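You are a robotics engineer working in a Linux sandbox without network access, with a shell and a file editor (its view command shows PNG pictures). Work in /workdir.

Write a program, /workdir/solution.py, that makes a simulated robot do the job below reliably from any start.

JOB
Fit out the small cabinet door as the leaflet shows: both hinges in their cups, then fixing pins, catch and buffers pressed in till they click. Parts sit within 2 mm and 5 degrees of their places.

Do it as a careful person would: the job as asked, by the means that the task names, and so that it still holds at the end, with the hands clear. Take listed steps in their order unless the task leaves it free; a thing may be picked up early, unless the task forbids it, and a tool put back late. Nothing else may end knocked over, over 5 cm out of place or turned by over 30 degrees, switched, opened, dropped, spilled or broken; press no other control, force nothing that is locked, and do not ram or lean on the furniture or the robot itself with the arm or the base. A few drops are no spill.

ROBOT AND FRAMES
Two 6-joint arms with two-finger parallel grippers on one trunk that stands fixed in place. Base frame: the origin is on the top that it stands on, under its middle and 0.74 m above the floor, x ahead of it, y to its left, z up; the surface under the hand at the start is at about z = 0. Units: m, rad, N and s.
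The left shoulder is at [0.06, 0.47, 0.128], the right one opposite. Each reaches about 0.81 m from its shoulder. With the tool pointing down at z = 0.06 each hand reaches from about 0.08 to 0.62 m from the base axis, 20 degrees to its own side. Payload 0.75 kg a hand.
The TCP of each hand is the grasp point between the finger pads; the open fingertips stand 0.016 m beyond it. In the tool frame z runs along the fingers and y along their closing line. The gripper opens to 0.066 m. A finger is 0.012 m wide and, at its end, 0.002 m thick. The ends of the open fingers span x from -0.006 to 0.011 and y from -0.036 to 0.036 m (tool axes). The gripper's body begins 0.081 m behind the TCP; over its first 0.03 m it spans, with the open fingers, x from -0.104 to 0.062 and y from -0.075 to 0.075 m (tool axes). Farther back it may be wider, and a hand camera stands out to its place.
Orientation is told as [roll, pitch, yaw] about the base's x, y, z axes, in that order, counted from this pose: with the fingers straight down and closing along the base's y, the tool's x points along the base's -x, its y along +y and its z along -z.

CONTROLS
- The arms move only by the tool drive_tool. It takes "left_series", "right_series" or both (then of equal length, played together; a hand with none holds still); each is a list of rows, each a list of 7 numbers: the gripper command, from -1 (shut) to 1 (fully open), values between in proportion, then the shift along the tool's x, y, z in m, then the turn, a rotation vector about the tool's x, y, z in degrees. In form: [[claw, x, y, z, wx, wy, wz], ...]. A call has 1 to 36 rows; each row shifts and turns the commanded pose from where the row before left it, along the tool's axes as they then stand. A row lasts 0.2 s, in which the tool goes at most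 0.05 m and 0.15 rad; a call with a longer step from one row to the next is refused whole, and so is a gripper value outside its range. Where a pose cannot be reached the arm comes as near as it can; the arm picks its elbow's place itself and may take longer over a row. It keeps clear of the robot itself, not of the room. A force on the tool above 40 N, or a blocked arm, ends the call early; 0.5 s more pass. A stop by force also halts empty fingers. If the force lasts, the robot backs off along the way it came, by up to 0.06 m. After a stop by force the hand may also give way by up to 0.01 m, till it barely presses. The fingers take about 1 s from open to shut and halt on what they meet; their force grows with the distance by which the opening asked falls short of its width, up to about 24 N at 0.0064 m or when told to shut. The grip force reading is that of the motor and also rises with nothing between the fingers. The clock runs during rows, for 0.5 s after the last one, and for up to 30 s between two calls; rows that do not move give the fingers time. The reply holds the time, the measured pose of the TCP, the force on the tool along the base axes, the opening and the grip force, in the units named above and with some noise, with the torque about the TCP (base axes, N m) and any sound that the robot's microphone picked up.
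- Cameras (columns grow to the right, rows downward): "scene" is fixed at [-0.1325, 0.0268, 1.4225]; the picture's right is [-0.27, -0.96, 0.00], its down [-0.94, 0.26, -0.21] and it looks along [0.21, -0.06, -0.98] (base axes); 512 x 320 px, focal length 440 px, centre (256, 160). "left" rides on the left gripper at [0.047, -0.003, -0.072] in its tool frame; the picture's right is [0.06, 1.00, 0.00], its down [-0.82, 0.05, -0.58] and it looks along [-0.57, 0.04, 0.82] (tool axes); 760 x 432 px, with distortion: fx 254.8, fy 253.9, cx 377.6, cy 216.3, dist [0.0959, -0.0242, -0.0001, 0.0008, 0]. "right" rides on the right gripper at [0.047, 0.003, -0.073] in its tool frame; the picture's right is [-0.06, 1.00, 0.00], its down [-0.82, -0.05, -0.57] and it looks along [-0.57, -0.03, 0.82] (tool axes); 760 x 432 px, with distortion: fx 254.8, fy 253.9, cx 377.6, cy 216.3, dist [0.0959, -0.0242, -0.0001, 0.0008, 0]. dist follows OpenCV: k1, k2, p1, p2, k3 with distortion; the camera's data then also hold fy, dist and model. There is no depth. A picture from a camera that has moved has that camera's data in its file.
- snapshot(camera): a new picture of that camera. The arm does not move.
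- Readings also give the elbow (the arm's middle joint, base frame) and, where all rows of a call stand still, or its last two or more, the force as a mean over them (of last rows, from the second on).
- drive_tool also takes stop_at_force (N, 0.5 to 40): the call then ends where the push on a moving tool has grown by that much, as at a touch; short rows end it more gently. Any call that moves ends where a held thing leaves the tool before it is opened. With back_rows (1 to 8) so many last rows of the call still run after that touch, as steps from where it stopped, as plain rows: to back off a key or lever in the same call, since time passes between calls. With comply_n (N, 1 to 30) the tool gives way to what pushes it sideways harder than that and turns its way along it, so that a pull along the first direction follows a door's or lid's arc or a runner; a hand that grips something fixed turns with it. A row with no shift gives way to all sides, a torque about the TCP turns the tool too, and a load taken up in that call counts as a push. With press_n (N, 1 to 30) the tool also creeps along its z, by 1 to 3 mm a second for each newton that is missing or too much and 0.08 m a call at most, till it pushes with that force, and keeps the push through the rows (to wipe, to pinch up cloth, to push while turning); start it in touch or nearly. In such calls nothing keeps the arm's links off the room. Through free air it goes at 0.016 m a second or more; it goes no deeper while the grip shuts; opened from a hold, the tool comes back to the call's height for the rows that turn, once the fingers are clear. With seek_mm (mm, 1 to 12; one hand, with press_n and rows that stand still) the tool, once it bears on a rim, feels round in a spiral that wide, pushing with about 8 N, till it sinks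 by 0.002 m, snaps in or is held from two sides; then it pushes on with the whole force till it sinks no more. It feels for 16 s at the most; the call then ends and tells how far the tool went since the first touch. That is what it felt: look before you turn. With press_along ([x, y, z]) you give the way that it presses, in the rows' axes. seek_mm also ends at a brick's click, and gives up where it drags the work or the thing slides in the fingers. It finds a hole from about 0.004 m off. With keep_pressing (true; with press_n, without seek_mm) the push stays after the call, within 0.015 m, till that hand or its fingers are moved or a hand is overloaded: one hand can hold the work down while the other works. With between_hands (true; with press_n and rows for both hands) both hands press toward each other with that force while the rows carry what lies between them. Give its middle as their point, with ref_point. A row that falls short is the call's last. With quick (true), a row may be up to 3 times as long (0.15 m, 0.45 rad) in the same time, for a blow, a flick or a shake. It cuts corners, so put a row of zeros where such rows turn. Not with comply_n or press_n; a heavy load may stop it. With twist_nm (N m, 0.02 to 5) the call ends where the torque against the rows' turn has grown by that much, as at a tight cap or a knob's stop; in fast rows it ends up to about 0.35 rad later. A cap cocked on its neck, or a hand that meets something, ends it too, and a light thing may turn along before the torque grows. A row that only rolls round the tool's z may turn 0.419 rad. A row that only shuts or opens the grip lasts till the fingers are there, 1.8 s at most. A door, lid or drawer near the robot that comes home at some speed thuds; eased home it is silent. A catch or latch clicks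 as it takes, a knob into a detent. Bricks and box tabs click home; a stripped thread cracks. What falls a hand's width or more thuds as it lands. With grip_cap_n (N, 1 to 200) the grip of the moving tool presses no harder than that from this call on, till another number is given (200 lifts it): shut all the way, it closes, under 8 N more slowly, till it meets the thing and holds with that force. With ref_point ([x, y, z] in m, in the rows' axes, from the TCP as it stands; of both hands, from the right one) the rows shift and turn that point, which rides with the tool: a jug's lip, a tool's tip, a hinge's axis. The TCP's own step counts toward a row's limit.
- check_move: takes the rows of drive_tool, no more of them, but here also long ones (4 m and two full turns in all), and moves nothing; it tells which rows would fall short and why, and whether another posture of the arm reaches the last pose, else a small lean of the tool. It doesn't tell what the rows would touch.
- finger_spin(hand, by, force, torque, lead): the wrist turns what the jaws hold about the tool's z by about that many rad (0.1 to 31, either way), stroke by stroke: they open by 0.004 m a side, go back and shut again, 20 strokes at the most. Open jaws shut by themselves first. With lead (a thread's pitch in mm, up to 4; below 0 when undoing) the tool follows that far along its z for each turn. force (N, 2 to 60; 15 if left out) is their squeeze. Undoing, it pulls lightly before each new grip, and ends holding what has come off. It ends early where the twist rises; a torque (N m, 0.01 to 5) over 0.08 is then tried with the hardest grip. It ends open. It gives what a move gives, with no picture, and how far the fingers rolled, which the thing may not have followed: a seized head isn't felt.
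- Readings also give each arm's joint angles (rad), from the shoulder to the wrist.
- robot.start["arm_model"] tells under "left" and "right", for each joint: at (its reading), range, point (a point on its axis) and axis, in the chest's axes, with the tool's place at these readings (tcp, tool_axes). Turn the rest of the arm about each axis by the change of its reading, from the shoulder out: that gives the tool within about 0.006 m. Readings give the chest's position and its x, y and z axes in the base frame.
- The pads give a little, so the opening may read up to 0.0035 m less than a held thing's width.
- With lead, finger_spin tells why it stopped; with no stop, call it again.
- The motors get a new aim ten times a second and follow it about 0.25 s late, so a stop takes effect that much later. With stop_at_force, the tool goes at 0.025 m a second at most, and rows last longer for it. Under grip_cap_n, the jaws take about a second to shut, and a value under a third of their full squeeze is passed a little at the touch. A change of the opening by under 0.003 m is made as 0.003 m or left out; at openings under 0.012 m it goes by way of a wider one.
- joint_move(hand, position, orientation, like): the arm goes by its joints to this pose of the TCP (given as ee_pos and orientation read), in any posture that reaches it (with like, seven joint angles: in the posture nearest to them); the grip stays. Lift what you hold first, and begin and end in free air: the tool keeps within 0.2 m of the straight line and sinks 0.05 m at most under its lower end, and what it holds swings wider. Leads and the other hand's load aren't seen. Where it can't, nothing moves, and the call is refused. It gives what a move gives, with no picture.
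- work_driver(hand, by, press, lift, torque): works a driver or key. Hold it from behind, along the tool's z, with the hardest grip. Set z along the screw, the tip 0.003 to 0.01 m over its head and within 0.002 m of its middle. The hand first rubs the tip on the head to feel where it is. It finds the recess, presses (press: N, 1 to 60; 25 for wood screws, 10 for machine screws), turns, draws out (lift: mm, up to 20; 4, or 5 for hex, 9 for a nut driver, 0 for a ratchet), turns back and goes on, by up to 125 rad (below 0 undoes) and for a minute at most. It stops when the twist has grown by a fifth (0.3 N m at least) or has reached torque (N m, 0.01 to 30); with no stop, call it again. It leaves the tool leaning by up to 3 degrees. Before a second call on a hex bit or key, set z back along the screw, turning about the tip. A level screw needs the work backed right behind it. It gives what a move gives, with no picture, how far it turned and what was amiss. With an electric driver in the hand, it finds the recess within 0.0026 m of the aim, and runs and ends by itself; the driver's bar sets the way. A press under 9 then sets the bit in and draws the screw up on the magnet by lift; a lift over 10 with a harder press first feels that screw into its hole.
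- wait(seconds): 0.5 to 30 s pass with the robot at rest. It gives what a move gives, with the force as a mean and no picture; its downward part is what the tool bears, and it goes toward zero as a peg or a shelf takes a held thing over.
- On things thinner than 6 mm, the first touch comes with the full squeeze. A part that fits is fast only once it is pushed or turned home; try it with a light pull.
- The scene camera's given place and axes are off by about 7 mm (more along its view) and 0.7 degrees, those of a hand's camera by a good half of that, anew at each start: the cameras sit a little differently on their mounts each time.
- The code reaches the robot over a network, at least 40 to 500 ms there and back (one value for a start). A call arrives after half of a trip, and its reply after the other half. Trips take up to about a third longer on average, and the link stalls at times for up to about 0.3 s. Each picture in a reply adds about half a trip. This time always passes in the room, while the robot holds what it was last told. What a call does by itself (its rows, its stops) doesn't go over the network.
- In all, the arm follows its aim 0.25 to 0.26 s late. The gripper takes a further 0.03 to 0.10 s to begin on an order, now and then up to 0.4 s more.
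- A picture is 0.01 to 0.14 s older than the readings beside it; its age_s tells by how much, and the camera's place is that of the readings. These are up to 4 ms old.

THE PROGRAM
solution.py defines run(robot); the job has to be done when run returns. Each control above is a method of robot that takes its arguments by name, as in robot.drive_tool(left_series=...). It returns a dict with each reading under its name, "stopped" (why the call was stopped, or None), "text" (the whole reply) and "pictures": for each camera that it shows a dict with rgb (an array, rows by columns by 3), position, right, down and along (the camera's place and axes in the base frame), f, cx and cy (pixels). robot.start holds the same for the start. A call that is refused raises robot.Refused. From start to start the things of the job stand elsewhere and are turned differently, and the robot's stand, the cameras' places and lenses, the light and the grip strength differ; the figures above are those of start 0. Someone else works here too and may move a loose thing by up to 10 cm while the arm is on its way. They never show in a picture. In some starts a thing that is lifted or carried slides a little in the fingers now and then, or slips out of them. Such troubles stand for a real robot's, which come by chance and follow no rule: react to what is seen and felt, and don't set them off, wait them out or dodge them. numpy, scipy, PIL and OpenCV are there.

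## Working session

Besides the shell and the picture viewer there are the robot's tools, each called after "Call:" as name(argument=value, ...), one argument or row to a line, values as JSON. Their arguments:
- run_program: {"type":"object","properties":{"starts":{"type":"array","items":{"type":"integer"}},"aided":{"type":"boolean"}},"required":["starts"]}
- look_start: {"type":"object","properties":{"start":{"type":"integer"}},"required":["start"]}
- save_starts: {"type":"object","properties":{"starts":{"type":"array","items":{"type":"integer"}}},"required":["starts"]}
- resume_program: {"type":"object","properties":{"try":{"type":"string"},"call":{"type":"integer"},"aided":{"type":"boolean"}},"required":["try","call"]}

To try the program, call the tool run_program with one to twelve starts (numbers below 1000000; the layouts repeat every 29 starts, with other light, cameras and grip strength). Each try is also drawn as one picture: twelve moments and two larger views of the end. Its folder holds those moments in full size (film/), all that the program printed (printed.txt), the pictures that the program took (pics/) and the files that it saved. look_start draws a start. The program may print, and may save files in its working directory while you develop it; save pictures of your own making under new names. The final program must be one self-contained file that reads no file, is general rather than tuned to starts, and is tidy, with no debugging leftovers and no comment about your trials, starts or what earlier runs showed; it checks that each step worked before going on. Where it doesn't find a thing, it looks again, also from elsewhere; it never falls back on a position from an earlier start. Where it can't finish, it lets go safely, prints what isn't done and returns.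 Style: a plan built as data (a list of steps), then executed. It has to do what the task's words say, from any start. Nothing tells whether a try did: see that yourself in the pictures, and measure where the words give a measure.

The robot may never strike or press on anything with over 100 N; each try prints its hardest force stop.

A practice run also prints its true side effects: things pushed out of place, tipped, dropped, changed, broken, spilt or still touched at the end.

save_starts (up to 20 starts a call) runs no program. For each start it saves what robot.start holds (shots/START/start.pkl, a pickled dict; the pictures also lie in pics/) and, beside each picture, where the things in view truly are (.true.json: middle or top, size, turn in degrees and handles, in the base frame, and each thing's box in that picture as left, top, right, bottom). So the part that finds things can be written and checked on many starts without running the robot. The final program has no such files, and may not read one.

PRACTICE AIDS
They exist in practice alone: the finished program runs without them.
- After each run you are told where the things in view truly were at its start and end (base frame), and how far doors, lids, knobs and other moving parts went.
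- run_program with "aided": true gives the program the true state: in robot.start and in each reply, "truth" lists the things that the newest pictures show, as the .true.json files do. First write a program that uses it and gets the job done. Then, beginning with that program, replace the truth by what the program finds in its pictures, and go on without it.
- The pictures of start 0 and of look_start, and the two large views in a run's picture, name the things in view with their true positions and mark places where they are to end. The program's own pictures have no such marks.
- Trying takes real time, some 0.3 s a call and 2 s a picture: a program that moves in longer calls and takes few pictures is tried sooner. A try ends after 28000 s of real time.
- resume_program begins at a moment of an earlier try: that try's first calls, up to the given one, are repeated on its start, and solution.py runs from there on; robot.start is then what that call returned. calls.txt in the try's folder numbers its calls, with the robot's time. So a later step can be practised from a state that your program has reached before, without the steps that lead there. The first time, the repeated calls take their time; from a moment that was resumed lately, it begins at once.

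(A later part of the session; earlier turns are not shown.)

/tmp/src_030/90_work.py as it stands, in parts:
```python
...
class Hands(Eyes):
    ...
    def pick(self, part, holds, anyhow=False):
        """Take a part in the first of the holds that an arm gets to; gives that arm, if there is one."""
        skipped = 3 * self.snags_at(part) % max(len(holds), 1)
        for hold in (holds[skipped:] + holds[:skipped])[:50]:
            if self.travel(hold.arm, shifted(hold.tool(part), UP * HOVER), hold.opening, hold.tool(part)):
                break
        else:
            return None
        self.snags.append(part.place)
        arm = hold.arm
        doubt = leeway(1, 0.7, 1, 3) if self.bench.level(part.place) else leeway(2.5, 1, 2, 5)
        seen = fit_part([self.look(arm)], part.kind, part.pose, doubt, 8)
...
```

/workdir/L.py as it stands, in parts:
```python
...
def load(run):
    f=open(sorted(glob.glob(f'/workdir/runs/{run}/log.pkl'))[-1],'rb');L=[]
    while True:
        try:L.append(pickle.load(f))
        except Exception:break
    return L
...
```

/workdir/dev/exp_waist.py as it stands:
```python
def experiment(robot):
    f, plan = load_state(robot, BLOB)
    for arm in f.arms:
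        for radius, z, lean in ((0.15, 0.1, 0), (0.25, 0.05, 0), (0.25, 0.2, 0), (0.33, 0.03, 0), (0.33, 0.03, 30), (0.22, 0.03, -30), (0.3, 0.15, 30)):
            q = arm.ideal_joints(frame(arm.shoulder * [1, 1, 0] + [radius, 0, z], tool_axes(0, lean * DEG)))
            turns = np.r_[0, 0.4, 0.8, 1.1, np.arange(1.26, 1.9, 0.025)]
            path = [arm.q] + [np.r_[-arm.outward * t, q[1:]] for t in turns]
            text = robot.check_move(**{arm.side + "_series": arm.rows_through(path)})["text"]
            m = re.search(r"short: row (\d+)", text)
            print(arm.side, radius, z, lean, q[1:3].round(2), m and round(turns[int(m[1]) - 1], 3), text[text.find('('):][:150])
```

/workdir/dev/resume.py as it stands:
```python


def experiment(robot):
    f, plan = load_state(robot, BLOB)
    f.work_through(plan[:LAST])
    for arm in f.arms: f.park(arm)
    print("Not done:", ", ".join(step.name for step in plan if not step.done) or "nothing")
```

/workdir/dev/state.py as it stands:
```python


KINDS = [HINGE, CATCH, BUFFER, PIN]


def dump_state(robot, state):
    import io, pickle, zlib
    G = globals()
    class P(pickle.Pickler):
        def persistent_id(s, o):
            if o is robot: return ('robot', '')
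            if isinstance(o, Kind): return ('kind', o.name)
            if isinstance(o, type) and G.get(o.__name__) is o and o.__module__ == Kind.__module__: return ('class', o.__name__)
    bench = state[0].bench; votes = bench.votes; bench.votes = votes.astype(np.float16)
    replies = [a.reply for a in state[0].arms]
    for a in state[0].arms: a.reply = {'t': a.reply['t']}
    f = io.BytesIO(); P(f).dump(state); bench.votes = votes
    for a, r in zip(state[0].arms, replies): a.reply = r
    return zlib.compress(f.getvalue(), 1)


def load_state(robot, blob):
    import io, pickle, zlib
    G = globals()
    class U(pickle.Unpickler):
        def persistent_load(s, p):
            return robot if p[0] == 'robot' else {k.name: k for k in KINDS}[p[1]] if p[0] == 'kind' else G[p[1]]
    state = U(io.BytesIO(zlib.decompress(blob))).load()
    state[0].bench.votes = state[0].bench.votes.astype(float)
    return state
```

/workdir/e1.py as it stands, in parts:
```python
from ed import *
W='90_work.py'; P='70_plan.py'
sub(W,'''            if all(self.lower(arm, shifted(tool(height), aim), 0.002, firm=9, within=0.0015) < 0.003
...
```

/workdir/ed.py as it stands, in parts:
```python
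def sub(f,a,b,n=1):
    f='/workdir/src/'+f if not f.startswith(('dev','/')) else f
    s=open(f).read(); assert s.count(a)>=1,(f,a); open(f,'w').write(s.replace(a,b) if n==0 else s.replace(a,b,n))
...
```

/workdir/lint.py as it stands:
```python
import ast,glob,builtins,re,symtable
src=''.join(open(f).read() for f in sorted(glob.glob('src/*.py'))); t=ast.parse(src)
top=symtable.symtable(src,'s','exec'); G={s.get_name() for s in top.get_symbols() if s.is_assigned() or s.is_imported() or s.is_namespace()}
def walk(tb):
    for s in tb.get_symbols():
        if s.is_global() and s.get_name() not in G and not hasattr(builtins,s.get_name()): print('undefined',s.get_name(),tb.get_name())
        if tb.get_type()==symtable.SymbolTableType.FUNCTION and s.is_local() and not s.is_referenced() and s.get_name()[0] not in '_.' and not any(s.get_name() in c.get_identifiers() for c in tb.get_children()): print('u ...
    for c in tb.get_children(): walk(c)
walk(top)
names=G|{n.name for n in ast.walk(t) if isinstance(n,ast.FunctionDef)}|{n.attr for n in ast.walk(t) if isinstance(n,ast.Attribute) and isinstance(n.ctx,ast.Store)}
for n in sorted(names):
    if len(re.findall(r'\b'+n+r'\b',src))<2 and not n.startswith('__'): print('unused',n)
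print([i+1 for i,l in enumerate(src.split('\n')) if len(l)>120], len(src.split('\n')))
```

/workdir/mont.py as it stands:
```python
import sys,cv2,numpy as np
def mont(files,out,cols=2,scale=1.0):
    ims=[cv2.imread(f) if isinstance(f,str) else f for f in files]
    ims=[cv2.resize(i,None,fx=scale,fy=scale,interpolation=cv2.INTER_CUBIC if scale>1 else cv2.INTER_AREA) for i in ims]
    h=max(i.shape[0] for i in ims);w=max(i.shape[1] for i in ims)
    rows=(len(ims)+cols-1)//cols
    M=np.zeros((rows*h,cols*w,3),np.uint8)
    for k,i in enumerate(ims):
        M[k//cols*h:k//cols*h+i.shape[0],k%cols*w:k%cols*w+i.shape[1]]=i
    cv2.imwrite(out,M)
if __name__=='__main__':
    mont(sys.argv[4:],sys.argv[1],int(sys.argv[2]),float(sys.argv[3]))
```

```bash
cd /workdir && sed -n 585,660p runs/033_start11602/trace.txt | cut -c1-230
```

```text
 647   1045    found catch@[172.8 -215.4 11.7] m0.76 yaw-195 zx[-0.04, -0.01, -1.0]; buffer@[182.2 -112.8 7.5] m0.92 yaw1 zx[1.0, -0.0, 0.0]
 647   1045    fit catch@[168.2 -214.1 6.3] m0.64 yaw-194 zx[1.0, -0.0, 0.04] moved [0.6 -1.3 -1.2] [-0.6, -1.2, 0.1]
 647   1045    measure(catch@[172.8 -215.4 11.7] m0.76 yaw-195 zx[-0.04, -0.01, -1.0], )
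 649   1050     moved right [176.9 -231.6 88.6] az86 t25
 650   1050     look right[177.4 -231.9 88.7] w66.0 F[1.7, 2.9, -0.3] drift [0.0 0.0 0.0]
 650   1050     fit catch@[171.7 -216.0 12.0] m0.77 yaw-194 zx[-0.0, -0.08, -1.0] moved [-1.0 -0.6 0.3] [3.5, -3.1, 0.4]
 650   1050     fit catch@[167.8 -214.1 8.6] m0.64 yaw-194 zx[1.0, 0.04, -0.04] moved [-5.0 1.3 0.6] [-1.9, 2.7, 0.1]
 650   1050     fit catch@[170.7 -215.0 6.5] m0.46 yaw-194 zx[0.87, 0.05, 0.48] moved [-2.1 0.4 -1.1] [-0.9, 7.5, 0.3]
 650   1050     fit catch@[172.1 -215.7 11.9] m0.47 yaw-194 zx[0.08, -0.08, -0.99] moved [-0.7 -0.3 0.1] [3.4, -5.8, 0.0]
 650   1050     fit catch@[171.8 -216.0 11.8] m0.78 yaw-14 zx[0.0, 0.0, -1.0] moved [0.1 0.1 0.0] [0.1, 0.2, 0.5]
 650   1050    measure -> catch@[171.8 -216.0 11.8] m0.78 yaw-14 zx[0.0, 0.0, -1.0] 
 650   1050   inspect -> catch@[171.8 -216.0 11.8] m0.78 yaw-14 zx[0.0, 0.0, -1.0] 
 650   1050   fitting_holds(catch@[171.8 -216.0 11.8] m0.78 yaw-14 zx[0.0, 0.0, -1.0], [246.8 -25.1 18.0] az180 t0) -> <4:<2:0.8545 hold(right (0, 0, 7) w46 f1 l52 g6.5)>> 0.0s
 650   1050   direct_holds(catch@[171.8 -216.0 11.8] m0.78 yaw-14 zx[0.0, 0.0, -1.0], <4:<2:0.8545 hold(right (0, 0, 7) w46 f1 l52 g6.5)>>) -> <0:> 0.0s
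 650   1050   pick(catch@[171.8 -216.0 11.8] m0.78 yaw-14 zx[0.0, 0.0, -1.0], <0:>)
 650   1050   stage(catch@[171.8 -216.0 11.8] m0.78 yaw-14 zx[0.0, 0.0, -1.0], <4:<2:0.8545 hold(right (0, 0, 7) w46 f1 l52 g6.5)>>)
 650   1050    spots(catch@[171.8 -216.0 11.8] m0.78 yaw-14 zx[0.0, 0.0, -1.0], <4:<2:0.8545 hold(right (0, 0, 7) w46 f1 l52 g6.5)>>) -> <216:<2:1.1196 [317.9 -23.4 26.0] az-75 t90>> 0.5s
 650   1050    fetchings(catch@[171.8 -216.0 11.8] m0.78 yaw-14 zx[0.0, 0.0, -1.0]) -> <25:<2:0.8832 hold(right (0, 0, 6.2) w16 f1 l0 g6.5)>> 0.2s
 650   1050    pick(catch@[171.8 -216.0 11.8] m0.78 yaw-14 zx[0.0, 0.0, -1.0], <8:hold(right (0, 0, 7) w46 f1 l-34 g6.5)>)
 653   1060     moved right [177.7 -217.4 37.9] az-14 t34
 654   1060     look right[176.7 -218.4 36.8] w59.0 F[-1.8, -1.7, 0.6] drift [0.0 0.0 0.0]
 654   1060     fit catch@[173.0 -215.4 12.2] m0.83 yaw-13 zx[0.1, -0.01, -1.0] moved [1.2 0.6 0.4] [0.8, 5.3, 0.1]
 655   1062     settle([178.5 -216.7 31.9] az-14 t34) -> 0.0008 right[178.9 -216.8 31.3] w59.0 F[-1.4, -2.2, 1.5]
 656   1063     lower(right[178.9 -216.8 31.3] w59.0 F[-1.4, -2.2, 1.5], [178.5 -216.7 19.9] az-14 t34) -> 0.0001 right[179.2 -216.0 20.0] w59.0 F[1.0, -0.2, 1.4]
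 657   1065     settle([178.5 -216.7 18.9] az-14 t34) -> 0.0006 right[179.0 -216.6 18.5] w59.0 F[-1.0, -0.7, 1.1]
 658   1066     lower(right[179.0 -216.6 18.5] w59.0 F[-1.0, -0.7, 1.1], [178.5 -216.7 15.9] az-14 t34) -> -0.0003 right[179.3 -216.5 15.7] w59.0 F[0.8, -0.8, 1.2]
 660   1069    pick -> right[179.1 -216.0 46.6] w44.9 F[-0.7, 0.2, -3.4] 
 660   1069    lay_down(right[179.1 -216.0 46.6] w44.9 F[-0.7, 0.2, -3.4], <216:<2:1.1196 [317.9 -23.4 26.0] az-75 t90>>)
 660   1069    !! lay_down the catch cannot be laid on the door
 660   1069   !! stage the catch cannot be laid on the door
 660   1069  !! fit the catch cannot be laid on the door
 660   1069  recover()
 661   1071   spots(catch@[3.1 0.0 5.9] m0.00 yaw-180 zx[-0.48, -0.0, 0.88], <0:>) -> <216:<2:0.0198 [320.2 -25.2 26.0] az180 t90>> 0.0s
 661   1071   lay_down(right[179.2 -216.4 77.0] w44.9 F[-0.8, 0.0, -2.3], <216:<2:0.0198 [320.2 -25.2 26.0] az180 t90>>)
 661   1071   !! lay_down the catch cannot be laid on the door
 662   1075    lower(right[179.2 -216.4 77.0] w44.9 F[-0.8, 0.0, -2.3], [179.2 -216.4 15.5] az-14 t34) -> -0.0002 right[179.9 -214.0 15.2] w44.9 F[0.7, -0.5, 6.2]
 663   1077    lower(right[179.9 -214.0 15.2] w44.9 F[0.7, -0.5, 6.2], [179.2 -216.4 11.5] az-14 t34, 0.0020) -> 0.0037 right[180.0 -214.1 15.1] w44.9 F[3.6, 1.0, 20.9]
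 663   1077   touch_down(right[179.2 -216.4 77.0] w44.9 F[-0.8, 0.0, -2.3], [179.2 -216.4 77.0] az-14 t34) -> -0.0003 right[180.0 -214.1 15.1] w44.9 F[3.6, 1.0, 20.9]
 665   1079   let_go(right[180.0 -214.1 15.1] w44.9 F[3.6, 1.0, 20.9]) -> catch@[169.8 -213.1 13.8] m1.00 yaw-194 zx[-0.12, 0.01, -0.99] right[174.3 -214.3 17.7] w53.7 F[0.9, 1.8, -1.5]
 668   1084   moved right [300.0 -400.0 230.0] az10 t0
 668   1084  fit(catch, <9:hinge 1>)
 668   1084   inspect(catch@[169.8 -213.1 13.8] m1.00 yaw-194 zx[-0.12, 0.01, -0.99])
 671   1088    moved right [203.8 -214.4 84.7] az7 t12
 672   1088    look right[204.5 -215.4 84.3] w65.8 F[-0.4, -0.3, 1.3] drift [0.0 0.0 0.0]
 672   1088    found catch@[163.7 -211.4 8.3] m0.80 yaw-194 zx[1.0, -0.03, 0.09]; buffer@[182.1 -112.6 7.5] m0.94 yaw1 zx[1.0, 0.01, 0.0]
 672   1088    fit catch@[167.9 -212.8 13.5] m0.75 yaw-194 zx[0.01, -0.0, -1.0] moved [-1.9 0.4 -0.3] [-1.3, -7.0, -0.2]
 672   1088    measure(catch@[163.7 -211.4 8.3] m0.80 yaw-194 zx[1.0, -0.03, 0.09], )
 674   1094     moved right [168.5 -227.4 85.1] az88 t25
 675   1094     look right[168.6 -228.6 86.3] w65.8 F[2.8, 2.7, 0.5] drift [0.0 0.0 0.0]
 675   1094     fit catch@[163.7 -211.5 7.7] m0.76 yaw-194 zx[1.0, 0.0, 0.07] moved [-0.1 -0.1 -0.6] [-1.8, 1.9, -0.3]
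 675   1094     fit catch@[163.3 -211.3 7.5] m0.78 yaw-195 zx[1.0, -0.0, 0.03] moved [-0.4 0.0 -0.5] [-0.4, -1.8, -0.7]
 675   1094     fit catch@[163.7 -211.5 7.7] m0.76 yaw-194 zx[1.0, 0.0, 0.07] moved [-0.1 -0.1 0.1] [7.6, 31.0, -0.4]
 675   1094     fit catch@[165.0 -212.2 11.4] m0.56 yaw-194 zx[0.02, -0.1, -1.0] moved [1.3 -0.9 -0.4] [5.0, -2.6, -0.1]
 675   1094     fit catch@[163.0 -211.5 7.9] m0.78 yaw-194 zx[1.0, 0.0, 0.0] moved [-0.3 -0.1 -0.1] [-0.1, -0.1, 0.4]
 675   1094    measure -> catch@[163.0 -211.5 7.9] m0.78 yaw-194 zx[1.0, 0.0, 0.0] 
 675   1094   inspect -> catch@[163.0 -211.5 7.9] m0.78 yaw-194 zx[1.0, 0.0, 0.0] 
 675   1094   fitting_holds(catch@[163.0 -211.5 7.9] m0.78 yaw-194 zx[1.0, 0.0, 0.0], [246.8 -25.1 18.0] az180 t0) -> <4:<2:0.8545 hold(right (0, 0, 7) w46 f1 l52 g6.5)>> 0.0s
 675   1094   direct_holds(catch@[163.0 -211.5 7.9] m0.78 yaw-194 zx[1.0, 0.0, 0.0], <4:<2:0.8545 hold(right (0, 0, 7) w46 f1 l52 g6.5)>>) -> <0:> 0.0s
 675   1094   pick(catch@[163.0 -211.5 7.9] m0.78 yaw-194 zx[1.0, 0.0, 0.0], <0:>)
 675   1094   stage(catch@[163.0 -211.5 7.9] m0.78 yaw-194 zx[1.0, 0.0, 0.0], <4:<2:0.8545 hold(right (0, 0, 7) w46 f1 l52 g6.5)>>)
 675   1094    spots(catch@[163.0 -211.5 7.9] m0.78 yaw-194 zx[1.0, 0.0, 0.0], <4:<2:0.8545 hold(right (0, 0, 7) w46 f1 l52 g6.5)>>) -> <216:<2:1.1196 [317.9 -23.4 26.0] az-75 t90>> 0.7s
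 675   1094    fetchings(catch@[163.0 -211.5 7.9] m0.78 yaw-194 zx[1.0, 0.0, 0.0]) -> <22:<2:0.9813 hold(right (0, 0, 7) w46 f1 l0 g6.5)>> 0.4s
 675   1094    pick(catch@[163.0 -211.5 7.9] m0.78 yaw-194 zx[1.0, 0.0, 0.0], <22:hold(right (0, 0, 7) w46 f1 l0 g6.5)>)
 678   1100     moved right [165.2 -212.0 39.9] az166 t0
 679   1100     look right[166.8 -213.5 39.0] w58.8 F[-0.4, -2.9, 0.4] drift [0.0 0.0 0.0]
 679   1100     fit catch@[163.4 -212.2 7.5] m0.97 yaw-194 zx[1.0, 0.03, -0.01] moved [0.4 -0.7 -0.4] [-1.2, 1.3, 0.7]
 680   1102     settle([165.6 -212.4 33.4] az166 t2) -> 0.0006 right[165.6 -212.0 33.1] w58.8 F[-1.2, -1.7, 1.0]
 681   1104     lower(right[165.6 -212.0 33.1] w58.8 F[-1.2, -1.7, 1.0], [165.6 -212.4 21.4] az166 t2) -> 0.0003 right[166.5 -211.4 21.7] w58.8 F[1.0, 0.3, 1.4]
 682   1105     settle([165.6 -212.4 20.4] az166 t2) -> 0.0005 right[165.3 -212.2 20.9] w58.8 F[-0.8, -0.1, 1.4]
 683   1106     lower(right[165.3 -212.2 20.9] w58.8 F[-0.8, -0.1, 1.4], [165.6 -212.4 17.4] az166 t2) -> -0.0000 right[165.3 -212.4 17.4] w58.8 F[-0.9, 0.8, 1.2]
 685   1109    pick -> right[165.1 -212.4 47.6] w44.9 F[1.2, -0.4, -2.5] 
 685   1109    lay_down(right[165.1 -212.4 47.6] w44.9 F[1.2, -0.4, -2.5], <216:<2:1.1196 [317.9 -23.4 26.0] az-75 t90>>)
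 687   1113     moved right [318.8 -27.0 57.4] az105 t1
 688   1113      look right[318.2 -28.7 55.8] w44.9 F[-2.2, -4.0, -0.6] drift [0.1 0.2 -0.2]
 688   1113      fit catch@[317.5 -26.0 46.7] m0.69 yaw-255 zx[1.0, 0.0, -0.03] moved [0.0 0.2 -0.2] [1.7, 0.3, 0.1]
 688   1113     look_in_hand(right[318.1 -28.9 56.0] w44.9 F[-2.2, -4.0, -0.6]) ->  right[318.2 -28.7 55.8] w44.9 F[-2.2, -4.0, -0.6]
```

```bash
cd /workdir && cat st.py | head -40; cat resume.py | head -40; ls runs/033_start11602 | head -20
```

```text
from L import *
def state(S,r,call=None):
    if not hasattr(S,'load_state'): exec(open('/workdir/dev/state.py').read(),S.__dict__)
    L=load(r); c=[(o['n'],kw['blob']) for n,kw,o in L if n=='note:state']
    return S.load_state(None,[b for n,b in c if call is None or n==call][0])
"""resume.py run call [steps]: builds solution.py to go on from the checkpoint at that call"""
from L import *
import sys,base64
L=load(sys.argv[1]); c=[(o['n'],kw) for n,kw,o in L if n=='note:state']; print([(n,kw['step']) for n,kw in c])
kw=[kw for n,kw in c if n==int(sys.argv[2])][0]
open('dev/blob.py','w').write('\nimport base64\nLAST = %s\nBLOB = base64.b64decode(%r)\n'%(sys.argv[3] if len(sys.argv)>3 else 9,base64.b64encode(kw['blob']).decode()))
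os.system('./mk.sh dev/blob.py dev/resume.py')
calls.txt
film
film.png
log.pkl
pics
printed.txt
solution.py
trace.txt
```

```bash
cd /workdir && for s in 11600 11601 11605 11608 11611; do echo == $s; grep -n -m1 -B2 "has moved" runs/033_start$s/trace.txt | cut -c1-170 | head -2;  awk '/has moved/{f=1} f&&/inspect ->|!! inspect/{print; exit}' runs/033_start$s/trace.txt | cut -c1-150; done; echo; grep -c "no way\|noway" runs/033_start11607/trace.txt; grep -n "no way\|noway" runs/033_start11607/trace.txt | cut -c1-150 | head -30
```

```text
== 11600
134- 218    357     look left[95.2 234.2 55.7] w29.0 F[-1.2, 3.2, 0.0] drift [0.0 0.0 0.0]
135- 218    357     fit hinge@[104.5 232.5 15.4] m0.09 yaw-196 zx[-0.0, 0.01, 1.0] moved [3.3 0.1 0.3] [-0.3, 0.4, -4.5]
 235    382   inspect -> hinge@[89.2 174.5 15.1] m0.83 yaw-190 zx[-0.01, 0.0, 1.0] 
== 11601
37- 118    190     look left[307.9 241.3 56.8] w29.1 F[-2.9, 2.2, -0.5] drift [0.0 0.0 0.0]
38- 118    190     fit hinge@[301.0 241.6 14.1] m0.11 yaw-27 zx[-0.05, 0.0, 1.0] moved [-0.1 -2.5 -1.1] [1.3, 2.4, 0.4]
 128    202   inspect -> hinge@[177.7 230.0 15.5] m0.80 yaw90 zx[0.0, 0.0, 1.0] 
== 11605
132- 205    396     look left[161.8 191.7 56.8] w29.1 F[-1.5, 3.5, -0.2] drift [0.0 0.0 0.0]
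133- 205    396     fit hinge@[157.0 183.0 15.2] m0.00 yaw65 zx[-0.0, 0.0, 1.0] moved [-0.1 -0.1 0.0] [0.0, 0.0, 0.2]
 221    423   inspect -> hinge@[93.5 127.7 15.1] m0.82 yaw68 zx[-0.0, -0.0, 1.0] 
== 11608
36- 119    190     look left[337.5 210.4 57.2] w29.0 F[4.1, -3.9, 0.1] drift [0.0 0.0 0.0]
37- 119    190     fit hinge@[338.9 203.1 15.1] m0.06 yaw-257 zx[-0.01, 0.01, 1.0] moved [0.1 -0.0 -0.0] [0.0, 0.2, -0.1]
 129    203   inspect -> hinge@[164.0 344.7 16.0] m0.82 yaw-61 zx[-0.08, 0.09, 0.99] 
== 11611
38- 121    208     look left[107.6 125.2 59.2] w29.1 F[0.5, -0.9, 1.4] drift [0.0 0.0 0.0]
39- 121    208     fit hinge@[107.5 130.7 16.1] m0.28 yaw-98 zx[0.02, -0.05, 1.0] moved [-0.5 1.4 0.8] [-1.0, 2.8, 0.1]
 131    222   inspect -> hinge@[227.7 357.6 15.3] m0.70 yaw33 zx[-0.0, -0.0, 1.0] 

21
426: 501    778     no way right [199.1 -445.0 41.4] az115 t24 refused 3.9s
427: 502    778     no way right [198.4 -443.7 40.8] az115 t12 refused 0.6s
702: 745   1114     no way right [146.7 -378.5 37.9] az6 t34 refused 6.1s
703: 746   1114     no way right [142.0 -379.0 41.2] az-174 t36 refused 1.0s
704: 747   1114     no way right [140.1 -376.7 44.4] az-179 t27 refused 1.0s
705: 748   1114     no way right [145.6 -376.6 42.0] az1 t27 refused 0.8s
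706: 749   1114     no way right [152.1 -377.9 37.9] az6 t34 refused 0.8s
707: 750   1114     no way right [147.5 -378.4 41.2] az-174 t36 refused 1.3s
708: 751   1114     no way right [145.9 -378.5 41.3] az-174 t24 refused 1.0s
709: 752   1114     no way right [151.3 -377.9 38.9] az6 t24 refused 0.7s
710: 753   1114     no way right [146.5 -376.7 41.0] az-2 t36 refused 0.6s
711: 754   1114     no way right [141.7 -376.4 44.2] az177 t38 refused 0.9s
712: 755   1114     no way right [145.8 -376.7 38.9] az26 t24 refused 0.6s
713: 756   1114     no way right [145.6 -376.1 44.4] az-179 t27 refused 1.0s
714: 757   1114     no way right [151.1 -376.0 42.0] az1 t27 refused 0.6s
715: 758   1114     no way right [147.8 -378.5 44.9] az-78 t27 refused 0.9s
716: 762   1120     no way right [146.7 -373.1 42.5] az102 t27 refused 6.1s
717: 764   1122     no way right [151.9 -376.1 41.0] az-2 t36 refused 1.8s
718: 765   1122     no way right [147.2 -375.8 44.2] az177 t38 refused 0.7s
719: 766   1122     no way right [152.3 -379.6 41.0] az15 t36 refused 0.6s
720: 767   1122     no way right [140.9 -379.2 41.3] az-154 t24 refused 0.7s
```

```bash
cd /workdir && sed -n 696,701p runs/033_start11607/trace.txt | cut -c1-200; sed -n 721,740p runs/033_start11607/trace.txt | cut -c1-200; python3 - <<'E'
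from L import *
L=load('033_start11607')
import re,collections
c=collections.Counter()
for n,kw,o in L:
    if n=='check_move':
        t=o['text'] if isinstance(o,dict) else str(o)
        c[re.sub(r'[\d.,]+','#',t)[:260]]+=1
for k,v in c.most_common(6): print(v,k)
E
```

```text
 743   1109   direct_holds(buffer@[145.3 -378.6 7.6] m0.97 yaw6 zx[1.0, -0.0, -0.0], <4:<2:0.8546 hold(left (0, 0, 5.5) w15 f1 l52 g6.5)>>) -> <0:> 0.0s
 743   1109   pick(buffer@[145.3 -378.6 7.6] m0.97 yaw6 zx[1.0, -0.0, -0.0], <0:>)
 743   1109   stage(buffer@[145.3 -378.6 7.6] m0.97 yaw6 zx[1.0, -0.0, -0.0], <4:<2:0.8546 hold(left (0, 0, 5.5) w15 f1 l52 g6.5)>>)
 743   1109    spots(buffer@[145.3 -378.6 7.6] m0.97 yaw6 zx[1.0, -0.0, -0.0], <4:<2:0.8546 hold(left (0, 0, 5.5) w15 f1 l52 g6.5)>>) -> <216:<2:1.1197 [311.0 -26.1 25.5] az75 t90>> 0.5s
 743   1109    fetchings(buffer@[145.3 -378.6 7.6] m0.97 yaw6 zx[1.0, -0.0, -0.0]) -> <77:<2:0.4374 hold(right (0, 0, 5.5) w15 f1 l-34 g4.0)>> 3.2s
 743   1109    pick(buffer@[145.3 -378.6 7.6] m0.97 yaw6 zx[1.0, -0.0, -0.0], <77:hold(right (0, 0, 5.5) w15 f1 l-34 g4.0)>)
 771   1125     moved right [144.7 -372.5 37.9] az96 t34
 772   1125     look right[143.9 -371.8 38.8] w31.8 F[0.8, 2.4, 2.5] drift [0.0 0.0 0.0]
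 772   1125     fit buffer@[145.3 -378.9 7.8] m0.98 yaw6 zx[1.0, 0.0, 0.01] moved [-0.1 -0.3 0.2] [0.1, 0.5, -0.2]
 774   1128     settle([144.7 -372.8 32.3] az96 t34) -> 0.0007 right[145.1 -372.9 32.3] w31.9 F[1.1, 0.4, -0.1]
 775   1130     lower(right[145.1 -372.9 32.3] w31.9 F[1.1, 0.4, -0.1], [144.7 -372.8 20.3] az96 t34) -> 0.0003 right[145.8 -372.5 20.6] w32.0 F[0.1, 0.5, 2.9]
 776   1131     settle([144.7 -372.8 19.3] az96 t34) -> 0.0005 right[144.9 -372.4 19.2] w32.0 F[1.1, -0.7, 1.9]
 777   1132     lower(right[144.9 -372.4 19.2] w32.0 F[1.1, -0.7, 1.9], [144.7 -372.8 16.3] az96 t34) -> -0.0009 right[144.3 -372.9 15.4] w32.0 F[0.1, 2.9, 7.4]
 780   1135    pick -> right[144.1 -374.4 46.0] w18.5 F[0.6, 0.0, -3.2] 
 780   1135    lay_down(right[144.1 -374.4 46.0] w18.5 F[0.6, 0.0, -3.2], <216:<2:1.1197 [311.0 -26.1 25.5] az75 t90>>)
 782   1140     moved right [310.8 -25.3 58.0] az-15 t0
 783   1140      look right[309.0 -26.7 57.7] w18.5 F[-2.9, -4.6, -0.9] drift [-0.4 -0.5 -0.1]
 783   1140      fit buffer@[309.8 -25.7 46.9] m0.61 yaw-105 zx[1.0, 0.0, -0.01] moved [0.0 0.6 -0.3] [-0.2, -0.1, 0.2]
 783   1140     look_in_hand(right[309.3 -26.2 57.8] w18.5 F[-2.9, -4.6, -0.9]) ->  right[309.0 -26.7 57.7] w18.5 F[-2.9, -4.6, -0.9]
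 784   1142      lower(right[309.0 -26.7 57.7] w18.5 F[-2.9, -4.6, -0.9], [310.8 -25.3 36.3] az-15 t0) -> 0.0010 right[312.4 -23.4 37.3] w18.5 F[0.6, 1.9, 1.4]
 786   1146      lower(right[312.4 -23.4 37.3] w18.5 F[0.6, 1.9, 1.4], [310.8 -25.3 32.3] az-15 t0, 0.0020) -> 0.0031 right[312.3 -24.1 35.4] w18.5 F[-0.3, -4.0, 7.4]
 786   1146     touch_down(right[309.0 -26.7 57.7] w18.5 F[-2.9, -4.6, -0.9], [310.8 -25.3 36.0] az-15 t0) -> -0.0009 right[312.3 -24.1 35.4] w18.5 F[-0.3, -4.0, 7.4]
 788   1149     let_go(right[312.3 -24.1 35.4] w18.5 F[-0.3, -4.0, 7.4]) -> buffer@[312.1 -23.8 24.8] m1.00 yaw-105 zx[1.0, 0.01, 0.0] right[311.5 -24.3 35.4] w27.5 F[0.6, 0.5, 0.5]
 789   1150    lay_down -> buffer@[312.1 -23.8 24.8] m1.00 yaw-105 zx[1.0, 0.01, 0.0] right[311.7 -23.8 70.5] w27.5 F[-0.2, -0.9, -2.1]
 789   1150   stage -> buffer@[312.1 -23.8 24.8] m1.00 yaw-105 zx[1.0, 0.01, 0.0] 
 789   1150   inspect(buffer@[312.1 -23.8 24.8] m1.00 yaw-105 zx[1.0, 0.01, 0.0])
120 every row is in reach
6 right hand would fall short: row # (row #: the arm would meet the robot's body; short by # m and # rad; no clear posture reaches the last pose from here; it does with the tool turned by [-# # #] rad about the base axes)
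5 right hand would fall short: row # # (row #: the arm would meet the robot's body; short by # m and # rad; no clear posture reaches the last pose from here; it does with the tool turned by [-# # #] rad about the base axes)
4 right hand would fall short: row # (row #: the arm would meet the robot's body; short by # m and # rad; no clear posture reaches the last pose from here; it does with the tool turned by [-# -# #] rad about the base axes)
2 right hand would fall short: row # # (row #: the arm would meet the robot's body; short by # m and # rad; no clear posture reaches the last pose from here; it does with the tool turned by [-# -# #] rad about the base axes)
1 right hand would fall short: row # # # # (row #: the arm would meet the robot's body; short by # m and # rad; no clear posture reaches the last pose from here; it does with the tool turned by [-# -# #] rad about the base axes)
```

```bash
cd /workdir && python3 - <<'E'
from ed import *
sub('90_work.py','for hold in (holds[skipped:] + holds[:skipped])[:50]:','for hold in holds[skipped:] + holds[:skipped]:')
E
python3 lint.py | tail -1; ./mk.sh
```

```text
[] 1954
2123 solution.py
```

Call:
run_program(
  starts=[11612,11613,11614,11615,11616,11617,11618,11619,14502,14505,14507,14510],
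  aided=true,
)

```text
start 11612: the program ran to its end; ended at 1313 s after 916 calls; force stops 0; side effects: none; picture: runs/034_start11612/film.png
truly, at the start (base frame, m): pin-on hinge middle [0.076, 0.234, 0.015], turned -130.0 degrees; pin-on hinge middle [0.276, 0.278, 0.013], turned -56.0 degrees; fixing pin middle [0.353, -0.306, 0.006], turned -154.0 degrees; fixing pin middle [0.228, -0.452, 0.006], turned -45.0 degrees; door buffer middle [0.248, -0.403, 0.008], turned 37.0 degrees; press-in catch middle [0.137, -0.216, 0.008], turned 27.0 degrees; fittings box leaflet middle [0.508, 0.87, 0.133], turned -90.0 degrees
truly, at the end (base frame, m): pin-on hinge middle [0.381, -0.065, 0.021], turned -91.0 degrees; pin-on hinge middle [0.381, 0.115, 0.021], turned -90.0 degrees; fixing pin middle [0.352, -0.09, 0.019], turned -105.0 degrees; fixing pin middle [0.352, -0.039, 0.019], turned 149.0 degrees; door buffer middle [0.192, 0.155, 0.019], turned 31.0 degrees; door buffer middle [0.192, -0.105, 0.019], turned 45.0 degrees; press-in catch middle [0.198, 0.025, 0.021], turned -90.0 degrees; small cabinet door middle [0.28, 0.026, 0.009], turned -90.0 degrees
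hinge 1: the hinge has moved
The door is fitted out.

start 11613: the program ran to its end; ended at 1379 s after 967 calls; force stops 0; side effects: none; picture: runs/034_start11613/film.png
truly, at the start (base frame, m): pin-on hinge middle [0.328, 0.251, 0.015], turned 95.0 degrees; pin-on hinge middle [0.436, 0.37, 0.015], turned -135.0 degrees; fixing pin middle [0.378, -0.32, 0.006], turned -134.0 degrees; fixing pin middle [0.113, -0.36, 0.006], turned 142.0 degrees; fixing pin middle [0.116, -0.139, 0.006], turned 112.0 degrees; fixing pin middle [0.159, -0.217, 0.006], turned 150.0 degrees; door buffer middle [0.153, -0.023, 0.008], turned 70.0 degrees; door buffer middle [0.149, -0.278, 0.008], turned -141.0 degrees; press-in catch middle [0.236, -0.28, 0.008], turned 48.0 degrees; small cabinet door middle [0.28, 0.025, 0.009], turned -90.0 degrees; cabinet door leaflet middle [0.532, -0.025, 0.133], turned -95.0 degrees
truly, at the end (base frame, m): pin-on hinge middle [0.381, 0.114, 0.022], turned -91.0 degrees; pin-on hinge middle [0.381, -0.065, 0.021], turned -90.0 degrees; fixing pin middle [0.351, -0.091, 0.02], turned 179.0 degrees; fixing pin middle [0.351, -0.04, 0.019], turned -150.0 degrees; door buffer middle [0.191, -0.105, 0.019], turned 0.0 degrees; door buffer middle [0.192, 0.155, 0.019], turned 59.0 degrees; press-in catch middle [0.198, 0.025, 0.021], turned -90.0 degrees; small cabinet door middle [0.28, 0.025, 0.009], turned -90.0 degrees
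hinge 1: the hinge slipped out of the fingers
The door is fitted out.

start 11614: the program ran to its end; ended at 1162 s after 864 calls; force stops 0; side effects: none; picture: runs/034_start11614/film.png
truly, at the start (base frame, m): pin-on hinge middle [0.335, 0.208, 0.013], turned -117.0 degrees; pin-on hinge middle [0.183, 0.372, 0.015], turned 125.0 degrees; fixing pin middle [0.38, -0.216, 0.006], turned -175.0 degrees; fixing pin middle [0.344, -0.468, 0.006], turned 74.0 degrees; fixing pin middle [0.394, -0.294, 0.006], turned 126.0 degrees; fixing pin middle [0.423, -0.239, 0.006], turned -177.0 degrees; door buffer middle [0.194, -0.358, 0.008], turned 146.0 degrees; door buffer middle [0.274, -0.247, 0.008], turned -107.0 degrees; press-in catch middle [0.301, -0.429, 0.008], turned 95.0 degrees; fittings box leaflet middle [0.558, 0.82, 0.133], turned -90.0 degrees
truly, at the end (base frame, m): pin-on hinge middle [0.432, 0.065, 0.022], turned -90.0 degrees; pin-on hinge middle [0.432, -0.115, 0.022], turned -90.0 degrees; fixing pin middle [0.402, 0.039, 0.019], turned -177.0 degrees; fixing pin middle [0.402, 0.091, 0.019], turned 165.0 degrees; fixing pin middle [0.402, -0.089, 0.019], turned 122.0 degrees; fixing pin middle [0.402, -0.141, 0.019], turned 164.0 degrees; door buffer middle [0.243, -0.155, 0.019], turned -45.0 degrees; door buffer middle [0.243, 0.105, 0.019], turned -15.0 degrees; press-in catch middle [0.249, -0.025, 0.021], turned -90.0 degrees; small cabinet door middle [0.331, -0.025, 0.009], turned -90.0 degrees
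The door is fitted out.

start 11615: the program ran to its end; ended at 1171 s after 850 calls; force stops 0; side effects: none; picture: runs/034_start11615/film.png
truly, at the start (base frame, m): pin-on hinge middle [0.446, 0.291, 0.015], turned -76.0 degrees; pin-on hinge middle [0.23, 0.444, 0.013], turned 57.0 degrees; fixing pin middle [0.374, -0.236, 0.006], turned -31.0 degrees; fixing pin middle [0.266, -0.464, 0.006], turned 42.0 degrees; fixing pin middle [0.366, -0.393, 0.006], turned 100.0 degrees; door buffer middle [0.414, -0.356, 0.008], turned 31.0 degrees; press-in catch middle [0.418, -0.29, 0.008], turned 97.0 degrees; fittings box leaflet middle [0.558, 0.82, 0.133], turned -90.0 degrees
truly, at the end (base frame, m): pin-on hinge middle [0.432, 0.066, 0.022], turned -89.0 degrees; pin-on hinge middle [0.432, -0.114, 0.022], turned -90.0 degrees; fixing pin middle [0.402, 0.092, 0.019], turned 62.0 degrees; fixing pin middle [0.402, -0.088, 0.019], turned 119.0 degrees; fixing pin middle [0.402, 0.04, 0.019], turned -146.0 degrees; fixing pin middle [0.402, -0.14, 0.019], turned 180.0 degrees; door buffer middle [0.243, -0.154, 0.019], turned 7.0 degrees; door buffer middle [0.243, 0.106, 0.019], turned -18.0 degrees; press-in catch middle [0.249, -0.024, 0.021], turned -90.0 degrees; small cabinet door middle [0.331, -0.024, 0.009], turned -90.0 degrees
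The door is fitted out.

start 11616: the program ran to its end; ended at 1478 s after 879 calls; force stops 0; side effects: none; picture: runs/034_start11616/film.png
truly, at the start (base frame, m): pin-on hinge middle [0.297, 0.299, 0.015], turned 42.0 degrees; pin-on hinge middle [0.23, 0.474, 0.015], turned 71.0 degrees; fixing pin middle [0.08, -0.274, 0.006], turned 163.0 degrees; fixing pin middle [0.144, -0.011, 0.006], turned -165.0 degrees; fixing pin middle [0.339, -0.199, 0.006], turned 105.0 degrees; fixing pin middle [0.234, -0.181, 0.006], turned 106.0 degrees; door buffer middle [0.292, -0.154, 0.008], turned 82.0 degrees; door buffer middle [0.15, -0.316, 0.008], turned -51.0 degrees; press-in catch middle [0.331, -0.391, 0.008], turned 157.0 degrees; small cabinet door middle [0.28, 0.025, 0.009], turned -90.0 degrees; cabinet door leaflet middle [0.508, 0.038, 0.133], turned -87.0 degrees
truly, at the end (base frame, m): pin-on hinge middle [0.382, -0.065, 0.022], turned -90.0 degrees; pin-on hinge middle [0.381, 0.115, 0.022], turned -90.0 degrees; fixing pin middle [0.352, -0.091, 0.019], turned 152.0 degrees; fixing pin middle [0.352, -0.039, 0.019], turned -132.0 degrees; door buffer middle [0.192, 0.155, 0.019], turned 66.0 degrees; door buffer middle [0.192, -0.105, 0.019], turned 30.0 degrees; press-in catch middle [0.198, 0.025, 0.021], turned -90.0 degrees; small cabinet door middle [0.28, 0.025, 0.009], turned -90.0 degrees; cabinet door leaflet middle [0.509, 0.038, 0.133], turned -87.0 degrees
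fixing pin 4: the right arm was stopped on its way
the pin slipped out of the fingers
The door is fitted out.

start 11617: the program ran to its end; ended at 1517 s after 914 calls; force stops 0; side effects: none; picture: runs/034_start11617/film.png
truly, at the start (base frame, m): pin-on hinge middle [0.384, 0.224, 0.015], turned -118.0 degrees; pin-on hinge middle [0.219, 0.431, 0.015], turned -48.0 degrees; fixing pin middle [0.384, -0.211, 0.006], turned -30.0 degrees; fixing pin middle [0.186, -0.287, 0.006], turned 76.0 degrees; fixing pin middle [0.381, -0.34, 0.006], turned -165.0 degrees; fixing pin middle [0.102, -0.121, 0.006], turned 60.0 degrees; door buffer middle [0.389, -0.43, 0.008], turned 105.0 degrees; door buffer middle [0.178, -0.129, 0.008], turned -164.0 degrees; press-in catch middle [0.296, -0.483, 0.008], turned -17.0 degrees; small cabinet door middle [0.33, -0.025, 0.009], turned -90.0 degrees; fittings box leaflet middle [0.558, 0.82, 0.133], turned -90.0 degrees
truly, at the end (base frame, m): pin-on hinge middle [0.431, 0.065, 0.021], turned -90.0 degrees; pin-on hinge middle [0.431, -0.115, 0.022], turned -90.0 degrees; fixing pin middle [0.401, 0.039, 0.019], turned -152.0 degrees; fixing pin middle [0.401, -0.089, 0.019], turned 90.0 degrees; fixing pin middle [0.401, -0.141, 0.019], turned 147.0 degrees; fixing pin middle [0.401, 0.091, 0.02], turned 108.0 degrees; door buffer middle [0.242, -0.155, 0.019], turned 35.0 degrees; door buffer middle [0.242, 0.105, 0.019], turned 46.0 degrees; press-in catch middle [0.248, -0.025, 0.021], turned -90.0 degrees; small cabinet door middle [0.33, -0.025, 0.009], turned -90.0 degrees
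fixing pin 1: the pin has moved
The door is fitted out.

start 11618: the program ran to its end; ended at 1277 s after 907 calls; force stops 0; side effects: none; picture: runs/034_start11618/film.png
truly, at the start (base frame, m): pin-on hinge middle [0.145, 0.232, 0.015], turned -88.0 degrees; pin-on hinge middle [0.364, 0.278, 0.015], turned 18.0 degrees; fixing pin middle [0.376, -0.178, 0.006], turned -96.0 degrees; fixing pin middle [0.41, -0.19, 0.006], turned 109.0 degrees; door buffer middle [0.302, -0.386, 0.008], turned -142.0 degrees; door buffer middle [0.361, -0.326, 0.008], turned 66.0 degrees; press-in catch middle [0.267, -0.17, 0.008], turned -34.0 degrees; small cabinet door middle [0.33, 0.025, 0.009], turned -90.0 degrees; cabinet door leaflet middle [0.555, 0.111, 0.133], turned -90.0 degrees
truly, at the end (base frame, m): pin-on hinge middle [0.432, -0.065, 0.022], turned -90.0 degrees; pin-on hinge middle [0.431, 0.115, 0.022], turned -90.0 degrees; fixing pin middle [0.402, -0.039, 0.019], turned 147.0 degrees; fixing pin middle [0.402, 0.089, 0.019], turned -102.0 degrees; fixing pin middle [0.402, -0.091, 0.019], turned -121.0 degrees; door buffer middle [0.242, 0.154, 0.019], turned -27.0 degrees; door buffer middle [0.243, -0.106, 0.019], turned -33.0 degrees; press-in catch middle [0.248, 0.024, 0.021], turned -90.0 degrees; cabinet door leaflet middle [0.556, 0.111, 0.133], turned -90.0 degrees; small cabinet door middle [0.33, 0.025, 0.009], turned -90.0 degrees
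The door is fitted out.

start 11619: the program ran to its end; ended at 1384 s after 906 calls; force stops 0; side effects: none; picture: runs/034_start11619/film.png
truly, at the start (base frame, m): pin-on hinge middle [0.281, 0.274, 0.013], turned -42.0 degrees; pin-on hinge middle [0.104, 0.246, 0.015], turned 51.0 degrees; fixing pin middle [0.386, -0.176, 0.006], turned 18.0 degrees; fixing pin middle [0.336, -0.215, 0.006], turned -59.0 degrees; fixing pin middle [0.244, -0.201, 0.006], turned 89.0 degrees; door buffer middle [0.261, -0.16, 0.008], turned -36.0 degrees; press-in catch middle [0.128, -0.248, 0.008], turned -99.0 degrees; small cabinet door middle [0.28, 0.025, 0.009], turned -90.0 degrees; cabinet door leaflet middle [0.545, -0.002, 0.133], turned -81.0 degrees
truly, at the end (base frame, m): pin-on hinge middle [0.38, -0.065, 0.022], turned -91.0 degrees; pin-on hinge middle [0.381, 0.115, 0.022], turned -90.0 degrees; fixing pin middle [0.351, 0.089, 0.019], turned -121.0 degrees; fixing pin middle [0.351, -0.091, 0.019], turned 150.0 degrees; fixing pin middle [0.351, -0.039, 0.019], turned 148.0 degrees; door buffer middle [0.191, -0.105, 0.019], turned -42.0 degrees; door buffer middle [0.192, 0.155, 0.019], turned 0.0 degrees; press-in catch middle [0.197, 0.025, 0.021], turned -90.0 degrees; small cabinet door middle [0.279, 0.025, 0.009], turned -90.0 degrees
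fixing pin 4: the pin slipped out of the fingers
The door is fitted out.

start 14502: the program ran to its end; ended at 1143 s after 868 calls; force stops 0; side effects: none; picture: runs/034_start14502/film.png
truly, at the start (base frame, m): pin-on hinge middle [0.391, 0.201, 0.015], turned -42.0 degrees; pin-on hinge middle [0.079, 0.133, 0.015], turned -5.0 degrees; fixing pin middle [0.511, -0.335, 0.006], turned 24.0 degrees; door buffer middle [0.381, -0.355, 0.008], turned 36.0 degrees; press-in catch middle [0.169, -0.214, 0.008], turned 76.0 degrees; fittings box leaflet middle [0.558, 0.82, 0.133], turned -90.0 degrees
truly, at the end (base frame, m): pin-on hinge middle [0.431, 0.066, 0.022], turned -90.0 degrees; pin-on hinge middle [0.431, -0.114, 0.021], turned -90.0 degrees; fixing pin middle [0.402, 0.092, 0.019], turned 149.0 degrees; fixing pin middle [0.402, -0.088, 0.019], turned 86.0 degrees; fixing pin middle [0.402, -0.14, 0.02], turned 163.0 degrees; fixing pin middle [0.402, 0.04, 0.019], turned -115.0 degrees; door buffer middle [0.242, -0.154, 0.019], turned -31.0 degrees; door buffer middle [0.242, 0.106, 0.019], turned 0.0 degrees; press-in catch middle [0.248, -0.024, 0.021], turned -90.0 degrees; small cabinet door middle [0.33, -0.024, 0.009], turned -90.0 degrees
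The door is fitted out.

start 14505: the program ran to its end; ended at 1182 s after 859 calls; force stops 0; side effects: none; picture: runs/034_start14505/film.png
truly, at the start (base frame, m): pin-on hinge middle [0.311, 0.396, 0.015], turned 51.0 degrees; pin-on hinge middle [0.159, 0.185, 0.015], turned -26.0 degrees; fixing pin middle [0.354, -0.496, 0.006], turned 60.0 degrees; fixing pin middle [0.47, -0.413, 0.006], turned -35.0 degrees; fixing pin middle [0.266, -0.441, 0.006], turned -158.0 degrees; door buffer middle [0.385, -0.293, 0.008], turned -105.0 degrees; press-in catch middle [0.22, -0.49, 0.008], turned -169.0 degrees; fittings box leaflet middle [0.559, 0.82, 0.133], turned -90.0 degrees
truly, at the end (base frame, m): pin-on hinge middle [0.432, 0.065, 0.021], turned -90.0 degrees; pin-on hinge middle [0.432, -0.114, 0.022], turned -90.0 degrees; fixing pin middle [0.402, -0.088, 0.019], turned -178.0 degrees; fixing pin middle [0.402, -0.14, 0.019], turned -138.0 degrees; fixing pin middle [0.402, 0.092, 0.019], turned 136.0 degrees; fixing pin middle [0.402, 0.04, 0.019], turned -28.0 degrees; door buffer middle [0.243, 0.106, 0.019], turned -14.0 degrees; door buffer middle [0.243, -0.154, 0.019], turned -15.0 degrees; press-in catch middle [0.249, -0.024, 0.021], turned -90.0 degrees; small cabinet door middle [0.331, -0.024, 0.009], turned -90.0 degrees
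fixing pin 1: the pin has moved
The door is fitted out.

start 14507: the program ran to its end; ended at 1270 s after 944 calls; force stops 0; side effects: none; picture: runs/034_start14507/film.png
truly, at the start (base frame, m): pin-on hinge middle [0.292, 0.204, 0.016], turned 146.0 degrees; pin-on hinge middle [0.148, 0.344, 0.015], turned -70.0 degrees; fixing pin middle [0.281, -0.325, 0.006], turned 164.0 degrees; fixing pin middle [0.163, -0.217, 0.006], turned 100.0 degrees; fixing pin middle [0.395, -0.42, 0.006], turned 16.0 degrees; door buffer middle [0.214, -0.315, 0.008], turned 134.0 degrees; door buffer middle [0.154, -0.379, 0.008], turned 6.0 degrees; press-in catch middle [0.162, -0.133, 0.008], turned 177.0 degrees; fittings box leaflet middle [0.558, 0.82, 0.133], turned -90.0 degrees
truly, at the end (base frame, m): pin-on hinge middle [0.432, -0.114, 0.021], turned -91.0 degrees; pin-on hinge middle [0.432, 0.066, 0.022], turned -90.0 degrees; fixing pin middle [0.402, -0.14, 0.019], turned -162.0 degrees; fixing pin middle [0.402, -0.088, 0.019], turned 150.0 degrees; fixing pin middle [0.402, 0.04, 0.019], turned -107.0 degrees; fixing pin middle [0.402, 0.092, 0.019], turned 135.0 degrees; door buffer middle [0.243, -0.154, 0.019], turned -30.0 degrees; door buffer middle [0.243, 0.106, 0.019], turned -16.0 degrees; press-in catch middle [0.249, -0.024, 0.021], turned -90.0 degrees; cabinet door leaflet middle [0.563, -0.081, 0.133], turned -93.0 degrees; small cabinet door middle [0.331, -0.024, 0.009], turned -90.0 degrees
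catch: the catch has moved
catch: the catch is not where it was seen
The door is fitted out.

start 14510: the program ran to its end; ended at 1295 s after 829 calls; force stops 0; side effects: none; picture: runs/034_start14510/film.png
truly, at the start (base frame, m): pin-on hinge middle [0.373, 0.217, 0.015], turned 29.0 degrees; pin-on hinge middle [0.41, 0.355, 0.015], turned -22.0 degrees; fixing pin middle [0.199, -0.241, 0.006], turned 148.0 degrees; fixing pin middle [0.361, -0.379, 0.006], turned -85.0 degrees; fixing pin middle [0.073, -0.071, 0.006], turned -97.0 degrees; fixing pin middle [0.402, -0.351, 0.006], turned 1.0 degrees; door buffer middle [0.186, -0.112, 0.008], turned -21.0 degrees; door buffer middle [0.189, -0.435, 0.008], turned -6.0 degrees; press-in catch middle [0.205, -0.322, 0.008], turned -54.0 degrees; small cabinet door middle [0.33, -0.025, 0.009], turned -90.0 degrees; cabinet door leaflet middle [0.574, 0.086, 0.133], turned -90.0 degrees
truly, at the end (base frame, m): pin-on hinge middle [0.431, 0.065, 0.022], turned -90.0 degrees; pin-on hinge middle [0.431, -0.114, 0.021], turned -90.0 degrees; fixing pin middle [0.401, 0.092, 0.019], turned 176.0 degrees; fixing pin middle [0.401, -0.089, 0.02], turned -179.0 degrees; fixing pin middle [0.401, 0.04, 0.019], turned -171.0 degrees; fixing pin middle [0.401, -0.141, 0.019], turned -147.0 degrees; door buffer middle [0.241, 0.105, 0.019], turned -17.0 degrees; door buffer middle [0.242, -0.155, 0.019], turned 77.0 degrees; press-in catch middle [0.248, -0.025, 0.021], turned -90.0 degrees; cabinet door leaflet middle [0.574, 0.086, 0.133], turned -90.0 degrees; small cabinet door middle [0.33, -0.025, 0.009], turned -90.0 degrees
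The door is fitted out.
```

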